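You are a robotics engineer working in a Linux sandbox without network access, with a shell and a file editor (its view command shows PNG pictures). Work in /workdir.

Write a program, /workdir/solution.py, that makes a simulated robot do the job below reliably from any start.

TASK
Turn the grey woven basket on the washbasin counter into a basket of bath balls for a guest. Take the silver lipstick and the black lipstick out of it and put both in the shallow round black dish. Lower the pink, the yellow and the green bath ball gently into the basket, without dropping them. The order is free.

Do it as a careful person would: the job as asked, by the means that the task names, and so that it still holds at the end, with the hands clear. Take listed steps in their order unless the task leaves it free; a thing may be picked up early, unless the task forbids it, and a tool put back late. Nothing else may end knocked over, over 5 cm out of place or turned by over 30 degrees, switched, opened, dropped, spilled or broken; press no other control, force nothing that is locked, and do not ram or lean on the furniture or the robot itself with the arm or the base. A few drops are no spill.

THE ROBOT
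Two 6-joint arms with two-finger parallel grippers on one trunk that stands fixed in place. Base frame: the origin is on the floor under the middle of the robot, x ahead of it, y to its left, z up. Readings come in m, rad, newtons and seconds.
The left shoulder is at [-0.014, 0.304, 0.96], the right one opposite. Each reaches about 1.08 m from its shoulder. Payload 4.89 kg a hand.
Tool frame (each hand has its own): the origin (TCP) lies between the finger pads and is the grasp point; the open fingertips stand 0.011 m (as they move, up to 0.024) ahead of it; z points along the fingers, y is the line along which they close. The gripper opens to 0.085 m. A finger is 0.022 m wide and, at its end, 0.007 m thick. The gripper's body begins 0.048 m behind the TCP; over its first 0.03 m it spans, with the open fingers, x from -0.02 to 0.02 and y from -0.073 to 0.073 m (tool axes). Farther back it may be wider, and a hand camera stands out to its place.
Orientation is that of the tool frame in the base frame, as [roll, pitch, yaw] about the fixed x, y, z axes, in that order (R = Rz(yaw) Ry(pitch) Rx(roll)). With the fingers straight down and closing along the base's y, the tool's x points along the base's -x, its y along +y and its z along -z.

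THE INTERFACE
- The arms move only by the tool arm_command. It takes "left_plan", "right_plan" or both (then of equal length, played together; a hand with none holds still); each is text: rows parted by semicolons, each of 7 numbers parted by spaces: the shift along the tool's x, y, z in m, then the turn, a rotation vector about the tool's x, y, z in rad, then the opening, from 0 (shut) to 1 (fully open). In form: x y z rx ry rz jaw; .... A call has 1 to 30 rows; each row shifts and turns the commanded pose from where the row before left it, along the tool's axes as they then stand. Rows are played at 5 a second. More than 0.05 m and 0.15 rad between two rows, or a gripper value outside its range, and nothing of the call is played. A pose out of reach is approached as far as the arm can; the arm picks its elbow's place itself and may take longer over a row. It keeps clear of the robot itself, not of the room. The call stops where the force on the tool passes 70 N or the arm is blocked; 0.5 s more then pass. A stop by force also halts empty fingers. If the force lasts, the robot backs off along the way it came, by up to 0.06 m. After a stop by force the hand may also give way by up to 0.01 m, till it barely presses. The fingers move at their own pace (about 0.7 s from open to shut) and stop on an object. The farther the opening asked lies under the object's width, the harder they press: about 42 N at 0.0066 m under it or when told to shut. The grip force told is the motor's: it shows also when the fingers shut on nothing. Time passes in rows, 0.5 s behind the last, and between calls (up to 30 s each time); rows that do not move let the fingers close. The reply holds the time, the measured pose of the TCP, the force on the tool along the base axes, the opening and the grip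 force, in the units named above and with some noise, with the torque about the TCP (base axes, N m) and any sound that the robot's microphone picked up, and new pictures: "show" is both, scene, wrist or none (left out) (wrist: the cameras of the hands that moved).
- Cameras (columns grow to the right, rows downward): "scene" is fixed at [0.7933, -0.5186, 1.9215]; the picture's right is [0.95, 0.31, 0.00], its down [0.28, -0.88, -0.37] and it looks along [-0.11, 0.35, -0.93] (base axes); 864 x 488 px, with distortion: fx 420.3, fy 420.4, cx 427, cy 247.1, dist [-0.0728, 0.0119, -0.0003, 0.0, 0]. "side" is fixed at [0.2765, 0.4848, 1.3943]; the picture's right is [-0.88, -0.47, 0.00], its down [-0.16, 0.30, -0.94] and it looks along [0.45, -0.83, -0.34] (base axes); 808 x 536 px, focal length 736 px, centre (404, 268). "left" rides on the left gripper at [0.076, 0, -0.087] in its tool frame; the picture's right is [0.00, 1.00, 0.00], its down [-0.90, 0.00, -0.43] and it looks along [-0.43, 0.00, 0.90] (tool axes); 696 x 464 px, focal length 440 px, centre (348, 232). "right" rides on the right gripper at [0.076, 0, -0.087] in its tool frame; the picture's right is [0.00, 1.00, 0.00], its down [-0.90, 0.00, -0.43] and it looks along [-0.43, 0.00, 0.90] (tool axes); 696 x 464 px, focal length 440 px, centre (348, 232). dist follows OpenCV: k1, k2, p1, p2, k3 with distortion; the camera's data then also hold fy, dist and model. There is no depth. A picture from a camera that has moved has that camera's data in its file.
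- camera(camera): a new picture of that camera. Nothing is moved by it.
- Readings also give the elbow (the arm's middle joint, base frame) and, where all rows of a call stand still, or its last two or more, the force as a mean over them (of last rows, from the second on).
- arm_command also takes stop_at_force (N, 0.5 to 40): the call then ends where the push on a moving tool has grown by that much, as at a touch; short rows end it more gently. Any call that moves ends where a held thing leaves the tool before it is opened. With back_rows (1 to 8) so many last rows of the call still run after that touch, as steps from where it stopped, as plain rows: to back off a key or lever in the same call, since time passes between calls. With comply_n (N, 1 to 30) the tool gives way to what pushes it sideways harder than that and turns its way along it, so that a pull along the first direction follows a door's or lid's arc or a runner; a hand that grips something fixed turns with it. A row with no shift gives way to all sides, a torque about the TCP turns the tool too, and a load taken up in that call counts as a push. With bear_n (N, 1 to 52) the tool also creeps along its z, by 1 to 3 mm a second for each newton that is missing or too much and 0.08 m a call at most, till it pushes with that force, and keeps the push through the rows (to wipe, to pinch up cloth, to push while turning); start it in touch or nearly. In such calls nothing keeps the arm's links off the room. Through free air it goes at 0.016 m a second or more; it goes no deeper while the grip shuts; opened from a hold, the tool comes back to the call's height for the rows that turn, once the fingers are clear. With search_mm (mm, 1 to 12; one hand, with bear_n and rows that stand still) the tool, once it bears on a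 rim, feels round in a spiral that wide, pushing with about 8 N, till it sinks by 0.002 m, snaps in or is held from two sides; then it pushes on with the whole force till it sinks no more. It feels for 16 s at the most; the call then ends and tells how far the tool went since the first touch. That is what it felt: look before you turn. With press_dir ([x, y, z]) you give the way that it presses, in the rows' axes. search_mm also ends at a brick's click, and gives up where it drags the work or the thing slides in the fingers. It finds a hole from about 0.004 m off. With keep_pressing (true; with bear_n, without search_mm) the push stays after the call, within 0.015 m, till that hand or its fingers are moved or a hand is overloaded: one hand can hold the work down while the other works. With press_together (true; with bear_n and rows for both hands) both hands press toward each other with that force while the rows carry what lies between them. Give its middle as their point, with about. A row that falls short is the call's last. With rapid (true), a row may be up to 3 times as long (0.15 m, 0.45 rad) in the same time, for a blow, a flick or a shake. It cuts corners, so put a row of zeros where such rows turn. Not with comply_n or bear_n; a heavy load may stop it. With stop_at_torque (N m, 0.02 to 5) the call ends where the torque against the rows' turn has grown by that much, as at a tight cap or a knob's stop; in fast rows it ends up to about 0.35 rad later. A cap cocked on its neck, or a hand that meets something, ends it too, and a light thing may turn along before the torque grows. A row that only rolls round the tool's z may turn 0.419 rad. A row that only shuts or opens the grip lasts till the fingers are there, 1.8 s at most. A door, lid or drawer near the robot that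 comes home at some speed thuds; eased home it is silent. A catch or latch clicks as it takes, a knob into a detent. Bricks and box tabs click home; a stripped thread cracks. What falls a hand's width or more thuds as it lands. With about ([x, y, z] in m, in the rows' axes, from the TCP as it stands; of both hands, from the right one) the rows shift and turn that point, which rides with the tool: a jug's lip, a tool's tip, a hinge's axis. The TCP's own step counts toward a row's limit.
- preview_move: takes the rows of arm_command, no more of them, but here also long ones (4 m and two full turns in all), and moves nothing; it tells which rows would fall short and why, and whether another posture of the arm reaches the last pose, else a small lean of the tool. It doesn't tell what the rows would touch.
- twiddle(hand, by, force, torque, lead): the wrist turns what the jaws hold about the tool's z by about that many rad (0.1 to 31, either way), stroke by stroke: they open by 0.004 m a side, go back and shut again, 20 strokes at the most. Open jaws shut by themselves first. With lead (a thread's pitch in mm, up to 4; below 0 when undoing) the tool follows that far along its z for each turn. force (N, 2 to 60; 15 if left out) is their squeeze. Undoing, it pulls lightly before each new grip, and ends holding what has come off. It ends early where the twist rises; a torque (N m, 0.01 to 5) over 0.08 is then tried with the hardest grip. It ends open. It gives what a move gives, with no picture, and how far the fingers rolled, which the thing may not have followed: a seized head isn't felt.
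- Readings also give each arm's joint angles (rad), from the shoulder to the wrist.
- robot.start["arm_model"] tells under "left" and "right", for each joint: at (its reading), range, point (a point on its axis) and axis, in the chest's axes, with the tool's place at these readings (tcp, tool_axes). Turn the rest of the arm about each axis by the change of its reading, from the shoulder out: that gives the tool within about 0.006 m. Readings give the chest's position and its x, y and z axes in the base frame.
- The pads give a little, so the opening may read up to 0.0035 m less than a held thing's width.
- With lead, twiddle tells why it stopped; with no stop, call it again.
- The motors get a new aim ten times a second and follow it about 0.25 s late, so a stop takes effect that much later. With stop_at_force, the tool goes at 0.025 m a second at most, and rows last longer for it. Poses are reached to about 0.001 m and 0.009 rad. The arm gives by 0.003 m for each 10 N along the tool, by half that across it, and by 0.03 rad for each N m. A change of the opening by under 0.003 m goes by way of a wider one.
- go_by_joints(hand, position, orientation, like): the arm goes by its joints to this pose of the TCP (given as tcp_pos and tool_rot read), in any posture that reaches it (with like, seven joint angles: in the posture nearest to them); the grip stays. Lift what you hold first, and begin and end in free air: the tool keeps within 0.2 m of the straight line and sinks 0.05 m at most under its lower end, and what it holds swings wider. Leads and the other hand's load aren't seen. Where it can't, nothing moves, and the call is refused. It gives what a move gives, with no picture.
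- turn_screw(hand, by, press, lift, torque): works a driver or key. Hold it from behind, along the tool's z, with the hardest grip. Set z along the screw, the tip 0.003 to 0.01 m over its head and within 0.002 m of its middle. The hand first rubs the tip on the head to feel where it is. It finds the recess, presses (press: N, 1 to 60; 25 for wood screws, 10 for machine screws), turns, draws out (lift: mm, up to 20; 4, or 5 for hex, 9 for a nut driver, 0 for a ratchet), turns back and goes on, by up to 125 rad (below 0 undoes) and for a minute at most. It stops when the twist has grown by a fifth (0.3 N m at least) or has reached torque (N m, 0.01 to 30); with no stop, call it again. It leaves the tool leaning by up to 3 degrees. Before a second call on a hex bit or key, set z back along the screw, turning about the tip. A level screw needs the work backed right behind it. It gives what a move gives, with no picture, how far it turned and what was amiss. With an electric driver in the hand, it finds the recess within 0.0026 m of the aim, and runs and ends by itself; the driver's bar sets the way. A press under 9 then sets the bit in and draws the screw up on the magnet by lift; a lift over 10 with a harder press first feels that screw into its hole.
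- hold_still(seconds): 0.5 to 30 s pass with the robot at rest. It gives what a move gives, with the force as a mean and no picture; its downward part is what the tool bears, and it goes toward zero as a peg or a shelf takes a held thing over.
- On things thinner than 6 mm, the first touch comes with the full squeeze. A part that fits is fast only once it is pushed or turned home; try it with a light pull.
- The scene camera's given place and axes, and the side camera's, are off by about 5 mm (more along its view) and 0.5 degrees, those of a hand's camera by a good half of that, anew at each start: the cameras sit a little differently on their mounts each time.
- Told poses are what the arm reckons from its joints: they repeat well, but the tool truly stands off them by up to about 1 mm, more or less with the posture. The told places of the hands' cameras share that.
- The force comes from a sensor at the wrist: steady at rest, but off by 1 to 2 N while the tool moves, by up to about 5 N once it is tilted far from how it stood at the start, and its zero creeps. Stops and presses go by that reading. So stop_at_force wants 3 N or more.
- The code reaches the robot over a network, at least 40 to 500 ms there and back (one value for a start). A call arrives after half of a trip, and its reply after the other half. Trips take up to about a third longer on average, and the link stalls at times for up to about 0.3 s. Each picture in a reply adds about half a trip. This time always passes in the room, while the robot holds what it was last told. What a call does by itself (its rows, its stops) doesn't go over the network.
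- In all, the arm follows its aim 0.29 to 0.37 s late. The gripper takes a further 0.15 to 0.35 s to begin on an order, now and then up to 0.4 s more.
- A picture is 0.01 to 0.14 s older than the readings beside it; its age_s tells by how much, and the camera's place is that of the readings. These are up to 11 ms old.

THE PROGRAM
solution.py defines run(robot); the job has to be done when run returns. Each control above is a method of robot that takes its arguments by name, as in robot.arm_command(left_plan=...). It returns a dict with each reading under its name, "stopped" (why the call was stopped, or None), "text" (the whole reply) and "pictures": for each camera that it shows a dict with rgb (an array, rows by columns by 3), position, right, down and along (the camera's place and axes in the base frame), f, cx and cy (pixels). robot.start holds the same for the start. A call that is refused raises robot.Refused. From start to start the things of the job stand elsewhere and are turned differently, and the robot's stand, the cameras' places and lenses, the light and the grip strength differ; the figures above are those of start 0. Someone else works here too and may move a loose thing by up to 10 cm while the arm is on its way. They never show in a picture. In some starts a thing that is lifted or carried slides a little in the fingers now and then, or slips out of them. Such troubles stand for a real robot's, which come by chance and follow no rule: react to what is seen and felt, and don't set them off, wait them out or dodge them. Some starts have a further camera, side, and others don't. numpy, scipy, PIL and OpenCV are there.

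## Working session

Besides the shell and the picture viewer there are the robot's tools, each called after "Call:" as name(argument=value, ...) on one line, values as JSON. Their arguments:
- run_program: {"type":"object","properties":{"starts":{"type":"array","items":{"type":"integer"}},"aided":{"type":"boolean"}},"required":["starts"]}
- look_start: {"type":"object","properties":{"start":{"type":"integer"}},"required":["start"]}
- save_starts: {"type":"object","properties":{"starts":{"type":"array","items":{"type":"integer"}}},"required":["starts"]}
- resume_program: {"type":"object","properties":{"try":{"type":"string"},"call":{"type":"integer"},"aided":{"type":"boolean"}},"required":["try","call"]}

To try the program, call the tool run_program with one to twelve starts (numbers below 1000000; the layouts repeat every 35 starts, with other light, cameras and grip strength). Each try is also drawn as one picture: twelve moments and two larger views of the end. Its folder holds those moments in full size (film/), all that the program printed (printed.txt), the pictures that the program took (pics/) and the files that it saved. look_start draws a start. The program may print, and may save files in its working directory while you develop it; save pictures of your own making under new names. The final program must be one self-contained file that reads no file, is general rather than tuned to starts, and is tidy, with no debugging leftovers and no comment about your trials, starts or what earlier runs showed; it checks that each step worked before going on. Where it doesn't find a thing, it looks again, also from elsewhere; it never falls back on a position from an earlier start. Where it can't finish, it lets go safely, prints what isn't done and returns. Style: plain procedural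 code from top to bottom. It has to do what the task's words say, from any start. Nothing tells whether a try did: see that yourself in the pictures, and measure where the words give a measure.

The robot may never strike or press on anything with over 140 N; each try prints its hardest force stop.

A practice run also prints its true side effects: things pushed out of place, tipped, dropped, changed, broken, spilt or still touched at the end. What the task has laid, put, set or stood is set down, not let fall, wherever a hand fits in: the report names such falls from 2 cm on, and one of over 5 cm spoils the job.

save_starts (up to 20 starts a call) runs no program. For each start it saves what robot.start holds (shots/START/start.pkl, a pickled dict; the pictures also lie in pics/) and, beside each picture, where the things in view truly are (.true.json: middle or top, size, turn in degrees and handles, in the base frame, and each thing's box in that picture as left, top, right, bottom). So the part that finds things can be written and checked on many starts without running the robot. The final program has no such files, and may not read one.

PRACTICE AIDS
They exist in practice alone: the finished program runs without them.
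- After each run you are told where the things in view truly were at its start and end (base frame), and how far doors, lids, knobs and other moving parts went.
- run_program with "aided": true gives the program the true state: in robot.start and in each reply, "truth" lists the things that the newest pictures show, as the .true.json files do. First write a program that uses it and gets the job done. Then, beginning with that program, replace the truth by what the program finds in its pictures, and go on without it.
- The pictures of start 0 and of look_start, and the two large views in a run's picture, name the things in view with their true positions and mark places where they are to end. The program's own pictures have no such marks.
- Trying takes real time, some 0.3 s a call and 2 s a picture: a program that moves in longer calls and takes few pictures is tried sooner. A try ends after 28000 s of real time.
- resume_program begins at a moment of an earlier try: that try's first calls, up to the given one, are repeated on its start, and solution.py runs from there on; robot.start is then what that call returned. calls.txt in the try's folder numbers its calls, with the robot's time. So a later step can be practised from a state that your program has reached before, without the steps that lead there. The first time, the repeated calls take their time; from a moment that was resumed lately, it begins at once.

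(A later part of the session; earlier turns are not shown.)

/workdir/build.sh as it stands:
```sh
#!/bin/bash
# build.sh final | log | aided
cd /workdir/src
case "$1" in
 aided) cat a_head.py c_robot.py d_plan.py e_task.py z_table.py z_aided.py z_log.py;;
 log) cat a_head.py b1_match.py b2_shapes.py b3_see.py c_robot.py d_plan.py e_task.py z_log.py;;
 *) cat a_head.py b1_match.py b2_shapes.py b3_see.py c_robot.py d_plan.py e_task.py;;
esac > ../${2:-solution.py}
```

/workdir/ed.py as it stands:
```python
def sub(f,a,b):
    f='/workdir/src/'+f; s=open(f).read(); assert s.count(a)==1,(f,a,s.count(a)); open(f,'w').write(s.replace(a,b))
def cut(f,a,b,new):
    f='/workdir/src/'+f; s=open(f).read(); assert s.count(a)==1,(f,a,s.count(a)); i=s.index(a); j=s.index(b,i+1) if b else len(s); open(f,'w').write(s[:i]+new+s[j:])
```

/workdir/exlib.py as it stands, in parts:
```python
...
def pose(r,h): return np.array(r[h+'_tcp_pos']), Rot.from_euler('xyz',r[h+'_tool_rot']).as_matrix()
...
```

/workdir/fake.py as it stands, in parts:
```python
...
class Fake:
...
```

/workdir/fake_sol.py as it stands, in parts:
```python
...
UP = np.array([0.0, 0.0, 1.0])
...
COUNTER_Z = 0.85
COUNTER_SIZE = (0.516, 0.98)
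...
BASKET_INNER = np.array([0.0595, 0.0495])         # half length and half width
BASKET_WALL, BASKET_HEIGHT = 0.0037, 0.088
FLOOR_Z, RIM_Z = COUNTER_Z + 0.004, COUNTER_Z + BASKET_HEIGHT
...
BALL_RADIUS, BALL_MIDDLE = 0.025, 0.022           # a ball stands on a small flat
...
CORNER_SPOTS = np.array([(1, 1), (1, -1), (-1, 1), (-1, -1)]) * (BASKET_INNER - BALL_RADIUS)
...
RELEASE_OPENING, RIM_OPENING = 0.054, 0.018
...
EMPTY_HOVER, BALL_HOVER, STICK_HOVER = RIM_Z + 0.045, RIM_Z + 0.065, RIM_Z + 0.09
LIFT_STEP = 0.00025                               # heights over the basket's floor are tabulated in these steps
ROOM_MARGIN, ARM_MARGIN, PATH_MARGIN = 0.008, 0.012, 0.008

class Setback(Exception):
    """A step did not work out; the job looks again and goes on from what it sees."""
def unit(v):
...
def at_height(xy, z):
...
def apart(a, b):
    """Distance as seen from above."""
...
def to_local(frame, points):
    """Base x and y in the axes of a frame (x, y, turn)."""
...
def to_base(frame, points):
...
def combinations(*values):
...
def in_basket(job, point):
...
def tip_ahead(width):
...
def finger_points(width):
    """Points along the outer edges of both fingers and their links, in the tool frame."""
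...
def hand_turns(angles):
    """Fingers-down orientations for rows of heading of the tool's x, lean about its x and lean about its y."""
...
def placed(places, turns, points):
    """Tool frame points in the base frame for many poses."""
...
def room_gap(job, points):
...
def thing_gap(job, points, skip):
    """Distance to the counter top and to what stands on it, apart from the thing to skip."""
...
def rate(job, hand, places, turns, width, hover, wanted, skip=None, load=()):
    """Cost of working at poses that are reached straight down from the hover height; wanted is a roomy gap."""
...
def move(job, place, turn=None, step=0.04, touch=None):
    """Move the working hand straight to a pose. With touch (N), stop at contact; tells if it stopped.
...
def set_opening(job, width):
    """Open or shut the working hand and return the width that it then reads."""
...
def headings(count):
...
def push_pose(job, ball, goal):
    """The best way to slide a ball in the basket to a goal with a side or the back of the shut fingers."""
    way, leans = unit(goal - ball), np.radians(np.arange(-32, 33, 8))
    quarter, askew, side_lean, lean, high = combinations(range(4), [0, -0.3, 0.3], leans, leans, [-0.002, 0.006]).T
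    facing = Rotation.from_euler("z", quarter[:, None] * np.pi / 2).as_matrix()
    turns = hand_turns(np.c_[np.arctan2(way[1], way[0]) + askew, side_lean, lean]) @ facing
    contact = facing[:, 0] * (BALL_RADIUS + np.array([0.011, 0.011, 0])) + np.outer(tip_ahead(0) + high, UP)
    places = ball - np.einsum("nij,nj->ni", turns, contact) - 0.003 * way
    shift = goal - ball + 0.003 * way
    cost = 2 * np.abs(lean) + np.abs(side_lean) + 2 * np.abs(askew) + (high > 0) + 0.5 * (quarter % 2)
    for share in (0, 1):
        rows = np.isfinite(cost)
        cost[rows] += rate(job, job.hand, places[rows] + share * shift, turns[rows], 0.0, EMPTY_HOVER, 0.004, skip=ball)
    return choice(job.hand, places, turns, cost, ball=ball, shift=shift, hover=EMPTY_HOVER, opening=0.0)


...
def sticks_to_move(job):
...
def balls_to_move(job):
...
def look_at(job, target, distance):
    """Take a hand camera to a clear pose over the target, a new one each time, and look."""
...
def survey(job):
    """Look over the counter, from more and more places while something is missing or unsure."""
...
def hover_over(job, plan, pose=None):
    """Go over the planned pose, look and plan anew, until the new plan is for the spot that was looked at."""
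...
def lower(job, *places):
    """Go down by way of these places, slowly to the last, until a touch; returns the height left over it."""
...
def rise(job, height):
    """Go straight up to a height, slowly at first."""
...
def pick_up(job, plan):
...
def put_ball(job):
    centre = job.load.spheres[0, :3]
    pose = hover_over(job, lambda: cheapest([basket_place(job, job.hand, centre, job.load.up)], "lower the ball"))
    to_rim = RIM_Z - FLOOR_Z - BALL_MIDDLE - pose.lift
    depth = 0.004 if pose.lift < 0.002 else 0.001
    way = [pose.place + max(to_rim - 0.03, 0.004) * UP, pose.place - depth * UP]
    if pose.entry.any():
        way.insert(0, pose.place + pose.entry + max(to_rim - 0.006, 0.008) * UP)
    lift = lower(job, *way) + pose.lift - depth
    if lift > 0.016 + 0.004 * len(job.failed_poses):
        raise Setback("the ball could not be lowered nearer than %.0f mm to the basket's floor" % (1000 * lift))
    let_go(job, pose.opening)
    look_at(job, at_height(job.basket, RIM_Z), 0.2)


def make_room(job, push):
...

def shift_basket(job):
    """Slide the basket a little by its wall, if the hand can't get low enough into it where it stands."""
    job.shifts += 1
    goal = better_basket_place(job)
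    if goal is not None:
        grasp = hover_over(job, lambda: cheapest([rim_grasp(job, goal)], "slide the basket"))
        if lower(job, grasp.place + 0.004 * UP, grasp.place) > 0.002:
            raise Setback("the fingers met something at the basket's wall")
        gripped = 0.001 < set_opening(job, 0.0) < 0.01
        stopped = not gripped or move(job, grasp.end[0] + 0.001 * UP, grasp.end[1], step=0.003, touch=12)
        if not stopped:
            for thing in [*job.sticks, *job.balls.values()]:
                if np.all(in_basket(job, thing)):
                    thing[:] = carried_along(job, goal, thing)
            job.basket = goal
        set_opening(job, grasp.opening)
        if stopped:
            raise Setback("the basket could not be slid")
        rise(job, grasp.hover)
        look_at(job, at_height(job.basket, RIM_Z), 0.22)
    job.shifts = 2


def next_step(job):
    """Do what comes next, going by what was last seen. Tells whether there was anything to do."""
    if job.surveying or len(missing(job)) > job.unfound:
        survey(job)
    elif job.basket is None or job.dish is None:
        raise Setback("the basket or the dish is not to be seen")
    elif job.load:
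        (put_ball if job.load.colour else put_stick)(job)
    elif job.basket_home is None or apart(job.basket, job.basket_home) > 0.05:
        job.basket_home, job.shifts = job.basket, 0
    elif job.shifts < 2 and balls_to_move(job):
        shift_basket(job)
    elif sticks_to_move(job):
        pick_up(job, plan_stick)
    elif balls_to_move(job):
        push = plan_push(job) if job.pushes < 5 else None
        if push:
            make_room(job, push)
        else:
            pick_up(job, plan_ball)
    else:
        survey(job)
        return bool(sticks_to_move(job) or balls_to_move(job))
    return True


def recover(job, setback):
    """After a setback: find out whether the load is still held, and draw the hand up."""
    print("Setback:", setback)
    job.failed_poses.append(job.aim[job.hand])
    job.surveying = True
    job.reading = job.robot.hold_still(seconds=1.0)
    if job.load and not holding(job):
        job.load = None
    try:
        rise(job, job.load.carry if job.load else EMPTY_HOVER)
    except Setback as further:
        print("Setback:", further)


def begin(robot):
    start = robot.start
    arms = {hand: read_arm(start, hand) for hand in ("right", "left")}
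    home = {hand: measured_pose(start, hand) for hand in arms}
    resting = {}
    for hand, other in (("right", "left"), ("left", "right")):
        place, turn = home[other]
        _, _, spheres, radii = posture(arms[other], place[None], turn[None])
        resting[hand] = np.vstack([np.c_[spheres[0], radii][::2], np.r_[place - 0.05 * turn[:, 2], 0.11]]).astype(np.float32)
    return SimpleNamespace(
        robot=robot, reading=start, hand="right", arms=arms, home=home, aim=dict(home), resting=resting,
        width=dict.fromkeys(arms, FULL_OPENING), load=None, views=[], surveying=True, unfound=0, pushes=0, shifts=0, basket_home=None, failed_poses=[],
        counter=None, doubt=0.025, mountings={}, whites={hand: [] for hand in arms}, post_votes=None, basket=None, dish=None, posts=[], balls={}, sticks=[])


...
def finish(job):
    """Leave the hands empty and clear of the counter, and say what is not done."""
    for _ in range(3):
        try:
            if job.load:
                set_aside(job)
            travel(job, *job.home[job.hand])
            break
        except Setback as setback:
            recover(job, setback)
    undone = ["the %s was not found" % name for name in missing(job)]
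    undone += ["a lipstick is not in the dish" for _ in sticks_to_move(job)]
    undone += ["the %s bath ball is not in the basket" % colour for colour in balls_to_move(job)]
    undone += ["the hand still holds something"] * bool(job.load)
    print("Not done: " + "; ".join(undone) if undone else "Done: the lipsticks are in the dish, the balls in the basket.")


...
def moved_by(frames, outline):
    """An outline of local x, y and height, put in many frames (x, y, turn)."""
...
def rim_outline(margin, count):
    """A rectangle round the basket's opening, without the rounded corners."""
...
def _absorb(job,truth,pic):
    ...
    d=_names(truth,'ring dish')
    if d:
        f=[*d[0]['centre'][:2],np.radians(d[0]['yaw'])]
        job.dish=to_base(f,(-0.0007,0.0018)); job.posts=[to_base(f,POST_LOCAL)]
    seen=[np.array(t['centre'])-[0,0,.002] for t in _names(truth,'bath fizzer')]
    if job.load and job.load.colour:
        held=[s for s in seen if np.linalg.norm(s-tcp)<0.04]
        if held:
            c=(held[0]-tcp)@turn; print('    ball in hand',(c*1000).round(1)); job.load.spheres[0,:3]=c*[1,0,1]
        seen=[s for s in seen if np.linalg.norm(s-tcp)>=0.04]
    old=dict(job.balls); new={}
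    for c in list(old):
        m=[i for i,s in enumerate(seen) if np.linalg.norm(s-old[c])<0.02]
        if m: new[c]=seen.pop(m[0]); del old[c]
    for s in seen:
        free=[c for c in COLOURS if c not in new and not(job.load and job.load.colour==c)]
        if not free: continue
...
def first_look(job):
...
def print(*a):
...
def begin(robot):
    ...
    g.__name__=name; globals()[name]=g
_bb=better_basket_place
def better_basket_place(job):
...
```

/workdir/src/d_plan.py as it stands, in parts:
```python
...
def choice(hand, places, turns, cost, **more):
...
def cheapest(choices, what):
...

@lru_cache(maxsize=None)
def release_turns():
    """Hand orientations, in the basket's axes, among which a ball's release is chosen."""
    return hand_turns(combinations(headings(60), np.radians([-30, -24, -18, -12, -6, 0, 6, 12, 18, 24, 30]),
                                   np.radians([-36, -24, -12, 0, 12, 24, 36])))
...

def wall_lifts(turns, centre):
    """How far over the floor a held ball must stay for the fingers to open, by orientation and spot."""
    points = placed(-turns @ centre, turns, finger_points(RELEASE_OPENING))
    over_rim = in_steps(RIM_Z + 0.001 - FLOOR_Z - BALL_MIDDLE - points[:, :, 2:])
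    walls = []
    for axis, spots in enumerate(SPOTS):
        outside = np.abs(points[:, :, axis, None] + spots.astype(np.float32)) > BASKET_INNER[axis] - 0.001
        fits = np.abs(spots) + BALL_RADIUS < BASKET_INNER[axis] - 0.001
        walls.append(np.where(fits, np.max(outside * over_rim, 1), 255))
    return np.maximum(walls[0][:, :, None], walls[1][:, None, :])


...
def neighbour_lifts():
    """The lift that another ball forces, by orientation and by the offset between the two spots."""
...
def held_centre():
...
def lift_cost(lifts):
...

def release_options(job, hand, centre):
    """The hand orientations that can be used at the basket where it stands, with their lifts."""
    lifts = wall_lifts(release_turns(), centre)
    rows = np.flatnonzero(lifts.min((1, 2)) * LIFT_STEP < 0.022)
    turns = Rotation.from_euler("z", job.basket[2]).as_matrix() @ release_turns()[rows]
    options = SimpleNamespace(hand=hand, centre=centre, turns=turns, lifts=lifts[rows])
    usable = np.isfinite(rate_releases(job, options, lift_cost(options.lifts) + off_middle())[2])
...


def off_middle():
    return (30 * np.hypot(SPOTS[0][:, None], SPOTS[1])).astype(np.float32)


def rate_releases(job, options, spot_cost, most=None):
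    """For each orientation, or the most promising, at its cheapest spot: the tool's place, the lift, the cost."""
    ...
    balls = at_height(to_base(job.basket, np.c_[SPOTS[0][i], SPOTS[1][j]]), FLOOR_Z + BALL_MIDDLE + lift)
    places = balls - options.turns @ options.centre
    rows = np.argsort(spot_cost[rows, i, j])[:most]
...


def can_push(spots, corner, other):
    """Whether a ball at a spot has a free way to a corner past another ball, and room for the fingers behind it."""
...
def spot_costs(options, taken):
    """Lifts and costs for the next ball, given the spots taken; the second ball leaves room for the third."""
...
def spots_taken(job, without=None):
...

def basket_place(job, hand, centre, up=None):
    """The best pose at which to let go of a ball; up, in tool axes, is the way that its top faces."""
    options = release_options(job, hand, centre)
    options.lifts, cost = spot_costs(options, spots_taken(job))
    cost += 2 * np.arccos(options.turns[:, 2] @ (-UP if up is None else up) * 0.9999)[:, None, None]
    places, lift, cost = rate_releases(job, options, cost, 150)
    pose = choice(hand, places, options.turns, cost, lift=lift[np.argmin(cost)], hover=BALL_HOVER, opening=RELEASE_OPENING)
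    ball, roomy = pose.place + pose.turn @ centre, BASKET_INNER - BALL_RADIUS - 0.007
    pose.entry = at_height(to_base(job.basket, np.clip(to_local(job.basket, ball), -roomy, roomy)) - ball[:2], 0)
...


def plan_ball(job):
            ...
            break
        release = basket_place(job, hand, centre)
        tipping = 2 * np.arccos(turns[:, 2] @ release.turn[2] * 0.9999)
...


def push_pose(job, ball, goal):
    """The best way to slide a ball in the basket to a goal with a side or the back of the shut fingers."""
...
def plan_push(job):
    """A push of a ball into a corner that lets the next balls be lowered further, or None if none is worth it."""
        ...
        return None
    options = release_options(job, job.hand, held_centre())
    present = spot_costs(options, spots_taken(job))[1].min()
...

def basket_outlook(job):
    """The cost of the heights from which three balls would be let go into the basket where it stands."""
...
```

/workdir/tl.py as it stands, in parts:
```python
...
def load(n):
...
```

```bash
cd /workdir; python - <<'EOF'
from ed import *
cut('d_plan.py','def basket_outlook',None,'''def freedom(job):
    """In how many ways a hand can let a ball go low in the basket where it stands."""
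    return max(len(release_options(job, hand).turns) for hand in job.arms)


def with_basket_shifted(job, shift):
    """What the counter would be like with the basket shifted, leaving out what is in it."""
    balls = {colour: job.balls[colour] for colour in balls_to_move(job)}
    sticks = [stick for stick in job.sticks if not in_basket(job, stick.mean(0))]
    return SimpleNamespace(**{**vars(job), "basket": job.basket + shift, "balls": balls, "sticks": sticks})


def can_slide(job, shift):
    """Whether the basket's way is free, and it then leaves room to take the balls."""
    after = with_basket_shifted(job, shift)
    frames = np.linspace(job.basket, after.basket, 6)
    walls = at_height(moved_by(frames, rim_outline(BASKET_WALL, 12))[:, :, 0], COUNTER_Z + 0.015)
    gaps = [thing_gap(after, walls, after.basket), room_gap(job, walls),
            to_local(job.counter, walls)[..., 0] + COUNTER_SIZE[0] - 0.01]
    gaps = np.min(gaps + [apart(walls, ball) - BALL_RADIUS - 0.01 for ball in after.balls.values()], 0)
    return np.all(gaps[1:] > np.minimum(gaps[0] - 0.001, 0.003))


def rim_grasp(job, shift):
    """The best grasp of the basket's wall with which to shift it."""
    quarter, flip, along, lean = combinations(range(4), [0, 2], [-0.03, 0, 0.03], np.radians(range(-40, 41, 10))).T
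    facing = job.basket[2] + quarter * np.pi / 2
    turns = hand_turns(np.c_[facing + (flip + 1) * np.pi / 2, 0 * lean, lean])
    grips = to_base((*job.basket[:2], facing), np.c_[BASKET_INNER[quarter.astype(int) % 2] + BASKET_WALL / 2, along])
    places = at_height(grips, RIM_Z - 0.014) - tip_ahead(BASKET_WALL) * turns[:, :, 2]
    cost = 2 * np.abs(lean) + 20 * np.abs(along) + (0 if can_slide(job, shift) else np.inf)
    grasps = []
    for hand in job.arms:
        total = cost + rate(job, hand, places, turns, RIM_OPENING, EMPTY_HOVER, 0.005)
        total += rate(with_basket_shifted(job, shift), hand, places + shift, turns, RIM_OPENING, EMPTY_HOVER, 0.005)
        grasps.append(choice(hand, places, turns, total, hover=EMPTY_HOVER, opening=RIM_OPENING))
    return min(grasps, key=lambda grasp: grasp.cost)


def plan_shift(job):
    """A shift of the basket out of a cramped or far place, or None if none is needed or worth it."""
    best, most = None, 1.15 * freedom(job) + 20
    shifts = combinations(np.arange(-6, 7) * 0.012, np.arange(-6, 7) * 0.012, [0])
    for shift in sorted(shifts, key=np.linalg.norm):
        effort = 1000 * np.linalg.norm(shift) + 30 * (np.linalg.norm(job.shifted + shift) > SMALL_SHIFT)
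        if ROOMY - effort > most and can_slide(job, shift):
            merit = min(freedom(with_basket_shifted(job, shift)), ROOMY) - effort
            if merit > most and np.isfinite(rim_grasp(job, shift).cost):
                best, most = shift, merit
    return best
''')
sub('a_head.py',"ROOM_MARGIN, ARM_MARGIN,","ROOMY, SMALL_SHIFT = 450, 0.03                    # ways to let go that are plenty; a shift that needn't be undone\nROOM_MARGIN, ARM_MARGIN,")
cut('e_task.py','def shift_basket','def next_step','''def shift_basket(job, shift):
    """Slide the basket by its wall."""
    job.shifts += 1
    grasp = hover_over(job, lambda: cheapest([rim_grasp(job, shift)], "slide the basket"))
    if lower(job, grasp.place + 0.004 * UP, grasp.place) > 0.002:
        raise Setback("the fingers met something at the basket's wall")
    if set_opening(job, 0.0) > 0.001:
        move(job, grasp.place + shift + 0.001 * UP, step=0.003, touch=12)
    made = at_height(job.aim[job.hand][0] - grasp.place, 0)
    for thing in [*job.sticks, *job.balls.values()]:
        thing += made * np.all(in_basket(job, thing))
    job.basket, job.shifted = job.basket + made, job.shifted + made
    set_opening(job, grasp.opening)
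    rise(job, grasp.hover)
    look_at(job, at_height(job.basket, RIM_Z), 0.22)


''')
cut('e_task.py','    elif job.basket_home is None','def recover','''    elif balls_to_move(job) and job.shifts < 4 and (shift := plan_shift(job)) is not None:
        shift_basket(job, shift)
    elif sticks_to_move(job):
        pick_up(job, plan_stick)
    elif balls_to_move(job) and job.pushes < 6 and (push := plan_push(job)):
        make_room(job, push)
    elif balls_to_move(job):
        pick_up(job, plan_ball)
    elif np.linalg.norm(job.shifted) > SMALL_SHIFT:
        shift_basket(job, -job.shifted * (1 - 0.01 / np.linalg.norm(job.shifted)))
    else:
        survey(job)
        return bool(sticks_to_move(job) or balls_to_move(job))
    return True


''')
sub('e_task.py',"basket_home=None,","shifted=np.zeros(3),")
sub('e_task.py','''    undone += ["the hand still holds''','''    undone += ["the basket is not back in its place"] * bool(np.linalg.norm(job.shifted) > SMALL_SHIFT)
    undone += ["the hand still holds''')
# the held ball's centre is constant now
sub('d_plan.py','''def wall_lifts(turns, centre):
    """How far over the floor a held ball must stay for the fingers to open, by orientation and spot."""
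    points = placed(-turns @ centre, turns, finger_points(RELEASE_OPENING))''','''@lru_cache(maxsize=None)
def wall_lifts():
    """How far over the floor a held ball must stay for the fingers to open, by orientation and spot."""
    points = placed(-release_turns() @ held_centre(), release_turns(), finger_points(RELEASE_OPENING))''')
sub('d_plan.py',"def release_options(job, hand, centre):","def release_options(job, hand):")
sub('d_plan.py',"lifts = wall_lifts(release_turns(), centre)","lifts = wall_lifts()")
sub('d_plan.py',"hand=hand, centre=centre, turns=turns","hand=hand, turns=turns")
sub('d_plan.py',"options.turns @ options.centre","options.turns @ held_centre()")
sub('d_plan.py',"def basket_place(job, hand, centre, up=None):","def basket_place(job, hand, up=-UP):")
sub('d_plan.py',"options = release_options(job, hand, centre)","options = release_options(job, hand)")
sub('d_plan.py',"(-UP if up is None else up)","up")
sub('d_plan.py',"pose.place + pose.turn @ centre","pose.place + pose.turn @ held_centre()")
sub('d_plan.py',"basket_place(job, hand, centre)","basket_place(job, hand)")
sub('d_plan.py',"release_options(job, job.hand, held_centre())","release_options(job, job.hand)")
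sub('e_task.py',"    centre = job.load.spheres[0, :3]\n","")
sub('e_task.py',"basket_place(job, job.hand, centre, job.load.up)","basket_place(job, job.hand, job.load.up)")
cut('z_log.py',"_bb=better","PLANS=(","_ps=plan_shift\ndef plan_shift(job):\n    t=time.process_time(); g=_ps(job); print('    freedom %d'%freedom(job),'' if g is None else 'shift %s -> %d'%(to_local((0,0,job.counter[2]),g).round(3),freedom(with_basket_shifted(job,g))),'%.0fs'%(time.process_time()-t)); return g\n")
sub('z_aided.py',"; job.load.spheres[0,:3]=c*[1,0,1]","")
EOF
./build.sh aided fake_sol.py; (python fake.py 0 4 3 31 > /tmp/f1.txt 2>&1 & python fake.py 28 33 10 > /tmp/f2.txt 2>&1; wait); cut -c1-250 /tmp/f1.txt /tmp/f2.txt; grep -H freedom /tmp/fake_{0,3,4,10,28,33,31}.txt | uniq
```

```text
0 cpu 17 sim 215 {'right'} falls [0, 0, 0, 7, 11] [] Done: the lipsticks are in the dish, the balls in the basket.
4 cpu 17 sim 260 {'right'} falls [0, 0, 0, 0, 5] [] Done: the lipsticks are in the dish, the balls in the basket.
3 cpu 20 sim 248 {'right'} falls [0, 0, 0, 0, 0, 5] [] Done: the lipsticks are in the dish, the balls in the basket.
31 cpu 18 sim 241 {'right'} falls [0, 0, 0, 0, 7, 11] [] Done: the lipsticks are in the dish, the balls in the basket.
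28 cpu 16 sim 299 {'right', 'left'} falls [0, 0, 0, 20, 0] ["the ball could not be lowered nearer than 20 mm to the basket's floor", "the ball could not be lowered nearer than 20 mm to the basket's floor", "the ball could not be lowered nearer than 4
33 cpu 18 sim 280 {'right'} falls [0, 0, 0, 0, 6, 5] [] Done: the lipsticks are in the dish, the balls in the basket.
10 cpu 15 sim 233 {'right'} falls [0, 0, 0, 0, 7, 11] [] Done: the lipsticks are in the dish, the balls in the basket.
/tmp/fake_0.txt:    freedom 201 shift [0. 0.] -> 689 3s
/tmp/fake_0.txt:    freedom 201 shift [0. 0.] -> 689 1s
/tmp/fake_0.txt:    freedom 201 shift [0. 0.] -> 689 0s
/tmp/fake_3.txt:    freedom 53 shift [-0.024 -0.012] -> 415 2s
/tmp/fake_3.txt:    freedom 87 shift [0. 0.] -> 415 1s
/tmp/fake_4.txt:    freedom 65 shift [-0.008 -0.042] -> 479 2s
/tmp/fake_4.txt:    freedom 161 shift [0. 0.] -> 479 1s
/tmp/fake_10.txt:    freedom 87 shift [-0.012 -0.012] -> 459 1s
/tmp/fake_10.txt:    freedom 100 shift [0. 0.] -> 459 0s
/tmp/fake_28.txt:    freedom 1  3s
/tmp/fake_28.txt:    freedom 2  1s
/tmp/fake_28.txt:    freedom 4  1s
/tmp/fake_33.txt:    freedom 100 shift [-0.048 -0.012] -> 454 2s
/tmp/fake_33.txt:    freedom 178 shift [0. 0.] -> 454 1s
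/tmp/fake_31.txt:    freedom 110 shift [0. 0.] -> 452 0s
```

```bash
cd /workdir; python - <<'EOF'
from ed import *
cut('d_plan.py','def freedom','def with_basket_shifted','')
sub('d_plan.py','def can_slide','''def freedom(job, shift):
    """In how many ways a hand could let a ball go low in the basket, were it shifted."""
    return min(max(len(release_options(with_basket_shifted(job, shift), hand).turns) for hand in job.arms), ROOMY)


def can_slide''')
sub('d_plan.py',"1.15 * freedom(job) + 20","1.15 * freedom(job, np.zeros(3)) + 20")
sub('d_plan.py',"min(freedom(with_basket_shifted(job, shift)), ROOMY) - effort","freedom(job, shift) - effort")
sub('z_log.py',"%freedom(job),","%freedom(job,np.zeros(3)),")
sub('z_log.py',"freedom(with_basket_shifted(job,g))","freedom(job,g)")
EOF
./build.sh aided fake_sol.py; cat > t_dbg.py <<'EOF'
import sys, time, numpy as np, fake, fake_sol as S
from fake_sol import *
from builtins import print
f=fake.Fake(28); job=S.begin(f); S.first_look(job); job.sticks=[]; print({c:to_local(job.counter,b).round(3) for c,b in job.balls.items()})
for dy in np.arange(1,-7,-1)*.012:
    print('%.3f'%dy,*['%3d%s%4.1f'%(freedom(job,s),' *'[int(can_slide(job,s))],rim_grasp(job,s).cost) for s in [np.array([dx,dy,0]) for dx in np.arange(-6,2)*.012]])
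EOF
python t_dbg.py; grep -E "==|plan_push|basket |Setb" /tmp/fake_4.txt | cut -c1-140 | uniq | sed -n '/plan_ball/,$p' | sed 's/np.float64//g' | head -30
```

```text
layout 28
{'pink': array([-0.456, -0.029]), 'yellow': array([-0.422, -0.113]), 'green': array([-0.401, -0.209])}
0.012  34  inf  16  inf   8  inf   2  inf   1* 1.9   1* 1.9   1* 2.0   1* 2.1
0.000  47  inf  35  inf  16  inf  10  inf   4* 1.9   4* 1.9   4* 1.9   4* 2.0
-0.012  56  inf  46  inf  35  inf  18  inf  10* 1.9   8* 1.9   6* 1.9   6* 1.9
-0.024  89  inf  55  inf  46  inf  34  inf  24  inf  22  inf  22  inf  22  inf
-0.036 122  inf  87  inf  56  inf  49  inf  45  inf  45  inf  44  inf  44  inf
-0.048 155  inf 115  inf 108  inf 106  inf 101  inf 105  inf 105  inf  96  inf
-0.060 191  inf 184  inf 174  inf 173  inf 173  inf 168  inf 159  inf 146  inf
-0.072 236  inf 233  inf 228  inf 225  inf 221  inf 214  inf 207  inf 190  inf
== pick_up plan_ball
    basket [  0.8    -0.259 140.01 ] balls in []
== put_ball
    basket [  0.8    -0.259 140.01 ] balls in []
    basket [  0.8    -0.259 140.01 ] balls in [[-0.0, 0.0, (0.876)]]
    plan_push right [ 0.8243 -0.2615  0.9178] lean 25 cost 9.44   0.9s
== make_room 
    basket [  0.8    -0.259 140.01 ] balls in [[-0.0, 0.0, (0.876)]]
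    plan_push right [ 0.8243 -0.2615  0.9178] lean 25 cost 8.64   0.9s
    basket [  0.8    -0.259 140.01 ] balls in [[37.0, 26.0, (0.876)]]
== pick_up plan_ball
    basket [  0.8    -0.259 140.01 ] balls in [[37.0, 26.0, (0.876)]]
== put_ball
    basket [  0.8    -0.259 140.01 ] balls in [[37.0, 26.0, (0.876)]]
    basket [  0.8    -0.259 140.01 ] balls in [[37.0, 26.0, (0.876)], [-8.0, -10.0, (0.876)]]
    plan_push right [ 0.8231 -0.2844  0.9146] lean 18 cost 3.89   0.3s
== make_room 
    basket [  0.8    -0.259 140.01 ] balls in [[37.0, 26.0, (0.876)], [-8.0, -10.0, (0.876)]]
    plan_push right [ 0.8231 -0.2844  0.9146] lean 18 cost 2.88   0.3s
    basket [  0.8    -0.259 140.01 ] balls in [[37.0, 26.0, (0.876)], [35.0, -25.0, (0.876)]]
== pick_up plan_ball
    basket [  0.8    -0.259 140.01 ] balls in [[37.0, 26.0, (0.876)], [35.0, -25.0, (0.876)]]
== put_ball
    basket [  0.8    -0.259 140.01 ] balls in [[37.0, 26.0, (0.876)], [35.0, -25.0, (0.876)]]
    basket [  0.8    -0.259 140.01 ] balls in [[37.0, 26.0, (0.876)], [35.0, -25.0, (0.876)], [-20.0, -15.0, (
== shift_basket 
    basket [  0.8    -0.259 140.01 ] balls in [[37.0, 26.0, (0.876)], [35.0, -25.0, (0.876)], [-20.0, -15.0, (
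    basket [  0.828  -0.241 140.01 ] balls in [[37.0, 26.0, (0.876)], [35.0, -25.0, (0.876)], [-20.0, -15.0, (
== survey
    basket [  0.828  -0.241 140.01 ] balls in [[37.0, 26.0, (0.876)], [35.0, -25.0, (0.876)], [-20.0, -15.0, (
```

```bash
cd /workdir; cat > t_dbg.py <<'EOF'
import sys, time, numpy as np, fake, fake_sol as S, inspect
from fake_sol import *
from builtins import print
src=inspect.getsource(S.push_pose)
for high in (.006,.010,.014,.018):
  exec(src.replace('[-0.002, 0.006]','[%g]'%high).replace('np.arange(-32, 33, 8)','np.arange(-42, 43, 6)').replace('[0, -0.3, 0.3]','[0,-.3,.3,-.6,.6]'),vars(S))
  for n,hand,b,spot in ((28,'left',(.776,.248,-90),(-.026,.012)),(28,'right',(.776,.248,-90),(-.02,.008))):
    f=fake.Fake(n); job=S.begin(f); S.first_look(job); job.hand=hand; job.sticks=[]; job.basket=np.array([*b[:2],np.radians(b[2])]); job.balls={'pink':at_height(to_base(job.basket,spot),.876)}
    print(high,hand,['%.1f'%S.push_pose(job,job.balls['pink'],at_height(to_base(job.basket,c),.876)).cost for c in CORNER_SPOTS])
EOF
python t_dbg.py | grep -v layout
```

```text
0.006 left ['inf', 'inf', 'inf', 'inf']
0.006 right ['8.0', 'inf', 'inf', '5.3']
0.01 left ['inf', 'inf', 'inf', 'inf']
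0.01 right ['6.6', '8.4', 'inf', '5.5']
0.014 left ['8.5', 'inf', '7.9', '9.0']
0.014 right ['4.5', 'inf', 'inf', '4.6']
0.018 left ['5.3', '6.0', '5.3', '6.2']
0.018 right ['4.1', '7.2', 'inf', '3.8']
```

```bash
cd /workdir; python - <<'EOF'
from ed import *
cut('d_plan.py','def push_pose','def with_basket_shifted','''def push_pose(job, hand, ball, goal, cramped):
    """The best way to slide a ball in the basket to a goal with a side or the back of the shut fingers."""
    way, leans = unit(goal - ball), np.radians(np.arange(-42, 43, 6) if cramped else np.arange(-32, 33, 8))
    askews, heights = (np.arange(-2, 3) * 0.3, [0.005, 0.011]) if cramped else ([0, -0.3, 0.3], [-0.002, 0.005])
    quarter, askew, side_lean, lean, high = combinations(range(4), askews, leans, leans, heights).T
    facing = Rotation.from_euler("z", quarter[:, None] * np.pi / 2).as_matrix()
    turns = hand_turns(np.c_[np.arctan2(way[1], way[0]) + askew, side_lean, lean]) @ facing
    contact = facing[:, 0] * (BALL_RADIUS + np.array([0.011, 0.011, 0])) + np.outer(tip_ahead(0) + high, UP)
    places = ball - np.einsum("nij,nj->ni", turns, contact) - 0.003 * way
    shift = goal - ball + 0.003 * way
    cost = 2 * np.abs(lean) + np.abs(side_lean) + 2 * np.abs(askew) + 150 * np.maximum(high, 0) + 0.5 * (quarter % 2)
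    for share in (0, 1):
        rows = np.isfinite(cost)
        cost[rows] += rate(job, hand, places[rows] + share * shift, turns[rows], 0.0, EMPTY_HOVER, 0.004, skip=ball)
    return choice(hand, places, turns, cost, ball=ball, shift=shift, hover=EMPTY_HOVER, opening=0.0)


def plan_push(job):
    """A push of a ball into a corner that lets the next balls be lowered further, or None if none is worth it."""
    if not spots_taken(job):
        return None
    options = max((release_options(job, hand) for hand in job.arms), key=lambda option: option.low_ones)
    present = spot_costs(options, spots_taken(job))[1].min()
    goals = []
    for ball in job.balls.values():
        spot, others = to_local(job.basket, ball), spots_taken(job, ball)
        for corner in CORNER_SPOTS if in_basket(job, ball) else ():
            if apart(corner, spot) > 0.004 and all(can_push(spot, corner, other) for other in others):
                forecast = spot_costs(options, others + [corner])[1].min()
                goals += [(ball, at_height(to_base(job.basket, corner), ball[2]), forecast)] * int(forecast < present - 2.5)
    best = None
    for cramped in (False, True):
        for ball, goal, forecast in sorted(goals, key=lambda each: each[2]):
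            for hand in job.arms if forecast + 5 * cramped < (best.cost - 3 if best else np.inf) else ():
                push = push_pose(job, hand, ball, goal, cramped)
                push.cost += forecast
                if push.cost < (best.cost if best else present + 5):
                    best = push
    return best


''')
cut('d_plan.py','def release_options','def off_middle','''def release_options(job, hand):
    """The hand orientations that can be used at the basket where it stands, with their lifts.

    Those that leave the ball high up are taken only where there are few others.
    """
    lowest = wall_lifts().min((1, 2)) * LIFT_STEP
    turns, kept = Rotation.from_euler("z", job.basket[2]).as_matrix() @ release_turns(), []
    for rows in (np.flatnonzero(lowest < 0.022), np.flatnonzero((lowest >= 0.022) & (lowest < 0.036))):
        if not kept or 0 < len(kept[0]) < 100:
            trial = SimpleNamespace(hand=hand, turns=turns[rows], lifts=wall_lifts()[rows])
            kept.append(rows[np.isfinite(rate_releases(job, trial, lift_cost(trial.lifts) + off_middle())[2])])
    rows = np.concatenate(kept) if len(kept[0]) else [np.argmax(lowest)]
    return SimpleNamespace(hand=hand, turns=turns[rows], lifts=wall_lifts()[rows], beside=neighbour_lifts()[rows],
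                           low_ones=len(kept[0]))


''')
cut('d_plan.py','def freedom','def can_slide','''def freedom(job, shift):
    """The logarithm of the number of ways in which a hand could let a ball go low in the shifted basket."""
    count = max(release_options(with_basket_shifted(job, shift), hand).low_ones for hand in job.arms)
    return np.log(np.clip(count, 1, ROOMY))


''')
cut('d_plan.py','    best, most = None, 1.15',None,'''    best, most = None, freedom(job, np.zeros(3)) + 0.1
    shifts = combinations(np.arange(-6, 7) * 0.012, np.arange(-6, 7) * 0.012, [0])
    for shift in sorted(shifts, key=np.linalg.norm):
        effort = 6 * np.linalg.norm(shift) + 0.1 * (np.linalg.norm(job.shifted + shift) > SMALL_SHIFT)
        if np.log(ROOMY) - effort > most and can_slide(job, shift):
            merit = freedom(job, shift) - effort
            if merit > most and np.isfinite(rim_grasp(job, shift).cost):
                best, most = shift, merit
    return best
''')
sub('e_task.py',"if lift > 0.016 + 0.004 * len(job.failed_poses):","if lift > min(max(0.015, pose.lift + 0.004) + 0.003 * len(job.failed_poses), 0.046):")
s=open('src/z_log.py').read(); s=s.replace("%freedom(job,np.zeros(3))","%np.exp(freedom(job,np.zeros(3))+1e-9)").replace("freedom(job,g)","np.exp(freedom(job,g)+1e-9)"); open('src/z_log.py','w').write(s)
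EOF
./build.sh aided fake_sol.py; (python fake.py 0 4 3 31 > /tmp/f1.txt 2>&1 & python fake.py 28 33 10 > /tmp/f2.txt 2>&1; wait); cut -c1-250 /tmp/f1.txt /tmp/f2.txt; grep -H "freedom.*shift" /tmp/fake_{0,3,4,10,28,33,31}.txt | uniq;  grep -E "==|plan_push|basket |Setb|freedom" /tmp/fake_28.txt | cut -c1-140 | uniq | sed -n '/plan_ball/,$p' | sed 's/np.float64//g' | head -40
```

```text
0 cpu 16 sim 168 {'right'} falls [0, 0, 0, 7, 11] [] Done: the lipsticks are in the dish, the balls in the basket.
4 cpu 14 sim 196 {'right'} falls [0, 0, 0, 7, 10] [] Done: the lipsticks are in the dish, the balls in the basket.
3 cpu 17 sim 205 {'right'} falls [0, 0, 0, 0, 6, 5] [] Done: the lipsticks are in the dish, the balls in the basket.
31 cpu 14 sim 197 {'right'} falls [0, 0, 0, 0, 7, 11] [] Done: the lipsticks are in the dish, the balls in the basket.
28 cpu 52 sim 252 {'left', 'right'} falls [0, 0, 0, 18, 20] ['no clear pose to take a bath ball', 'no clear pose to take a bath ball', 'no clear pose to take a bath ball'] Not done: the pink bath ball is not in the basket; the basket is not back in i
33 cpu 16 sim 243 {'right'} falls [0, 0, 0, 0, 6, 5] [] Done: the lipsticks are in the dish, the balls in the basket.
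10 cpu 13 sim 190 {'right'} falls [0, 0, 0, 0, 5, 12] [] Done: the lipsticks are in the dish, the balls in the basket.
/tmp/fake_3.txt:    freedom 293 shift [-0.024 -0.012] -> 415 2s
/tmp/fake_4.txt:    freedom 149 shift [ 0.    -0.034] -> 436 1s
/tmp/fake_28.txt:    freedom 4 shift [-0.024 -0.012] -> 10 5s
/tmp/fake_28.txt:    freedom 10 shift [-0.012  0.   ] -> 18 3s
/tmp/fake_28.txt:    freedom 18 shift [-0.072 -0.024] -> 227 7s
/tmp/fake_28.txt:    freedom 227 shift [-0.048 -0.036] -> 450 7s
/tmp/fake_33.txt:    freedom 224 shift [-0.036 -0.012] -> 420 2s
== pick_up plan_ball
    basket [  0.776   0.248 -90.007] balls in []
== put_ball
    basket [  0.776   0.248 -90.007] balls in []
    basket [  0.776   0.248 -90.007] balls in [[-24.0, 6.0, (0.876)]]
    freedom 10 shift [-0.012  0.   ] -> 18 3s
== shift_basket 
    basket [  0.776   0.248 -90.007] balls in [[-24.0, 6.0, (0.876)]]
    basket [  0.764   0.248 -90.007] balls in [[-24.0, 6.0, (0.876)]]
    freedom 18  2s
    plan_push left [0.7756 0.2836 0.9254] lean 36 cost 33.49   1.1s
== make_room 
    basket [  0.764   0.248 -90.007] balls in [[-24.0, 6.0, (0.876)]]
    plan_push left [0.7756 0.2836 0.9254] lean 36 cost 32.62   1.0s
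    basket [  0.764   0.248 -90.007] balls in [[34.0, -24.0, (0.876)]]
    freedom 18  2s
== pick_up plan_ball
    basket [  0.764   0.248 -90.007] balls in [[34.0, -24.0, (0.876)]]
== put_ball
    basket [  0.764   0.248 -90.007] balls in [[34.0, -24.0, (0.876)]]
    basket [  0.764   0.248 -90.007] balls in [[34.0, -24.0, (0.876)], [-28.0, -3.0, (0.876)]]
    freedom 18 shift [-0.072 -0.024] -> 227 7s
== shift_basket 
    basket [  0.764   0.248 -90.007] balls in [[34.0, -24.0, (0.876)], [-28.0, -3.0, (0.876)]]
    basket [  0.692   0.224 -90.007] balls in [[34.0, -24.0, (0.876)], [-28.0, -3.0, (0.876)]]
    freedom 227 shift [-0.048 -0.036] -> 450 7s
== shift_basket 
    basket [  0.692   0.224 -90.007] balls in [[34.0, -24.0, (0.876)], [-28.0, -3.0, (0.876)]]
    basket [  0.644   0.188 -90.007] balls in [[34.0, -24.0, (0.876)], [-28.0, -3.0, (0.876)]]
    plan_push right [0.6723 0.1987 0.902 ] lean 18 cost 6.03   0.5s
== make_room 
    basket [  0.644   0.188 -90.007] balls in [[34.0, -24.0, (0.876)], [-28.0, -3.0, (0.876)]]
    plan_push right [0.6723 0.1987 0.902 ] lean 18 cost 5.01   0.5s
    basket [  0.644   0.188 -90.007] balls in [[34.0, -24.0, (0.876)], [-35.0, -25.0, (0.876)]]
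== pick_up plan_ball
== recover 
Setback: no clear pose to take a bath ball
== survey
    basket [  0.644   0.188 -90.007] balls in [[34.0, -24.0, (0.876)], [-35.0, -25.0, (0.876)]]
== pick_up plan_ball
```

```bash
cd /workdir; cat > t_dbg.py <<'EOF'
import sys, time, numpy as np, fake, fake_sol as S, inspect
from fake_sol import *
from builtins import print
A=combinations(headings(48), np.radians(np.arange(-24, 25, 8)), np.radians(np.arange(-60, 61, 6))); turns=hand_turns(A)
for n in range(35):
  f=fake.Fake(n); job=S.begin(f); S.first_look(job); job.sticks=[]; out=[]
  for c,ball in job.balls.items():
    r=[]
    for hand in ('right','left') if n==28 else ('right',):
      cost=rate(job,hand,ball-turns@held_centre(),turns,.06,BALL_HOVER,.008,skip=ball); lean=np.degrees(np.arccos(-turns[:,2,2]*.99999))
      r.append('%.0f(%d)'%(lean[np.isfinite(cost)].min(initial=99),np.isfinite(cost).sum()))
    out.append('%s %s'%((to_local(job.counter,ball)*1000).round().astype(int),' '.join(r)))
  print(n,' | '.join(out))
EOF
python t_dbg.py | grep -v layout
```

```text
0 [-486 -178] 0(4426) | [-394 -189] 0(2555) | [-395  -35] 24(88)
1 [-430 -183] 0(2836) | [-482 -120] 0(2972) | [-491  -39] 20(513)
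2 [-445 -205] 0(3563) | [-411  -27] 30(63) | [-293  -42] 20(31)
3 [-498 -113] 0(3237) | [-452 -204] 0(4320) | [-414 -129] 0(1866)
4 [-450 -186] 0(4082) | [-445 -110] 0(1657) | [-474  -35] 20(236)
5 [-451 -187] 0(3508) | [-460 -113] 0(2252) | [-389  -26] 30(16)
6 [-454 -209] 0(3989) | [-498 -117] 0(2646) | [-481  -43] 14(448)
7 [-485 -210] 0(3852) | [-460 -113] 0(2786) | [-493  -44] 14(693)
8 [-415 -192] 0(3249) | [-427 -115] 0(2269) | [-491  -42] 14(736)
9 [-460 -182] 0(3595) | [-459 -114] 0(2233) | [-411  -34] 24(190)
10 [-482 -148] 0(4077) | [-405  -25] 30(56) | [-400 -106] 0(1581)
11 [-434 -209] 0(3891) | [-495 -122] 0(2838) | [-491  -43] 14(638)
12 [-401 -190] 0(2585) | [-459 -114] 0(3061) | [-406  -34] 24(109)
13 [-464 -187] 0(3629) | [-461 -112] 0(2181) | [-440  -42] 20(180)
14 [-460 -113] 0(2079) | [-488  -50] 14(566) | [-327  -38] 24(17)
15 [-458 -197] 0(4330) | [-479  -43] 20(714) | [-392  -57] 10(448)
16 [-493 -195] 0(3987) | [-401 -192] 0(2907) | [-469  -32] 24(277)
17 [-441 -168] 0(3978) | [-426  -90] 0(2011) | [-330  -25] 30(12)
18 [-466 -154] 0(3590) | [-394 -162] 0(1822) | [-486  -44] 14(740)
19 [-498 -198] 0(4267) | [-430 -183] 0(2393) | [-492  -47] 14(976)
20 [-491 -159] 0(4204) | [-366 -180] 0(2115) | [-411  -35] 24(289)
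21 [-429 -184] 0(3264) | [-494  -27] 25(242) | [-410  -45] 18(376)
22 [-480 -190] 0(4099) | [-477 -106] 0(2608) | [-392  -71] 6(723)
23 [-430 -183] 0(2752) | [-459 -114] 0(2334) | [-462  -31] 24(209)
24 [-418 -190] 0(3237) | [-481  -78] 0(1752) | [-399  -33] 24(108)
25 [-433 -210] 0(3729) | [-421 -114] 0(1588) | [-440  -43] 20(242)
26 [-448 -202] 0(3556) | [-459 -114] 0(2620) | [-434  -26] 30(88)
27 [-497 -190] 0(4528) | [-438 -117] 0(1928) | [-444  -30] 25(126)
28 [-456  -29] 29(193) 30(95) | [-422 -113] 12(1275) 24(998) | [-401 -209] 6(2492) 6(1732)
29 [-460 -113] 0(2721) | [-491  -40] 20(557) | [-390 -112] 0(1153)
30 [-479 -194] 0(4452) | [-459 -114] 0(2369) | [-392 -112] 0(1167)
31 [-460 -113] 0(2412) | [-451  -31] 24(228) | [-442 -199] 0(3495)
32 [-465 -199] 0(4320) | [-471 -111] 0(2969) | [-440  -43] 20(395)
33 [-473  -27] 29(145) | [-471 -114] 0(2682) | [-463 -184] 0(3965)
34 [-498 -142] 0(3589) | [-413 -113] 0(1873) | [-440  -43] 20(430)
```

```bash
cd /workdir; cat > t_dbg.py <<'EOF'
import sys, time, numpy as np, fake, fake_sol as S, inspect
from fake_sol import *
from builtins import print
f=fake.Fake(28); job=S.begin(f); S.first_look(job); job.sticks=[]; job.basket=np.array([.644,.188,np.radians(-90)])
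print(job.balls); job.balls['green']=at_height(to_base(job.basket,(.034,-.024)),.876); job.balls['yellow']=at_height(to_base(job.basket,(-.035,-.025)),.876)
turns = hand_turns(combinations(headings(24), np.radians(np.arange(-24, 25, 8)), np.radians(np.arange(-36, 37, 12))))
for h in job.arms:
    print(basket_place(job,h).cost); b=job.balls['pink']; c=rate(job,h,b-turns@held_centre(),turns,.06,BALL_HOVER,.008,skip=b); print(np.isfinite(c).sum())
EOF
python t_dbg.py; grep -n "basket_place" /tmp/fake_28.txt | tail -3
```

```text
layout 28
{'pink': array([0.634, 0.364, 0.872]), 'yellow': array([0.668, 0.28 , 0.872]), 'green': array([0.689, 0.184, 0.872])}
    basket_place right [0.666  0.2004 0.9048] lean 12 cost 4.82 lift 12.0  1.7s
4.820975579885817
0
    basket_place left [0.666  0.2004 0.9048] lean 12 cost 5.57 lift 12.0  0.1s
5.567403431914718
0
363:    basket_place right [0.6659 0.2006 0.9048] lean 12 cost 5.32 lift 12.0  0.1s
373:    basket_place left [0.6659 0.2006 0.9048] lean 12 cost 5.05 lift 12.0  0.1s
374:    basket_place right [0.6659 0.2006 0.9048] lean 12 cost 5.32 lift 12.0  0.1s
```

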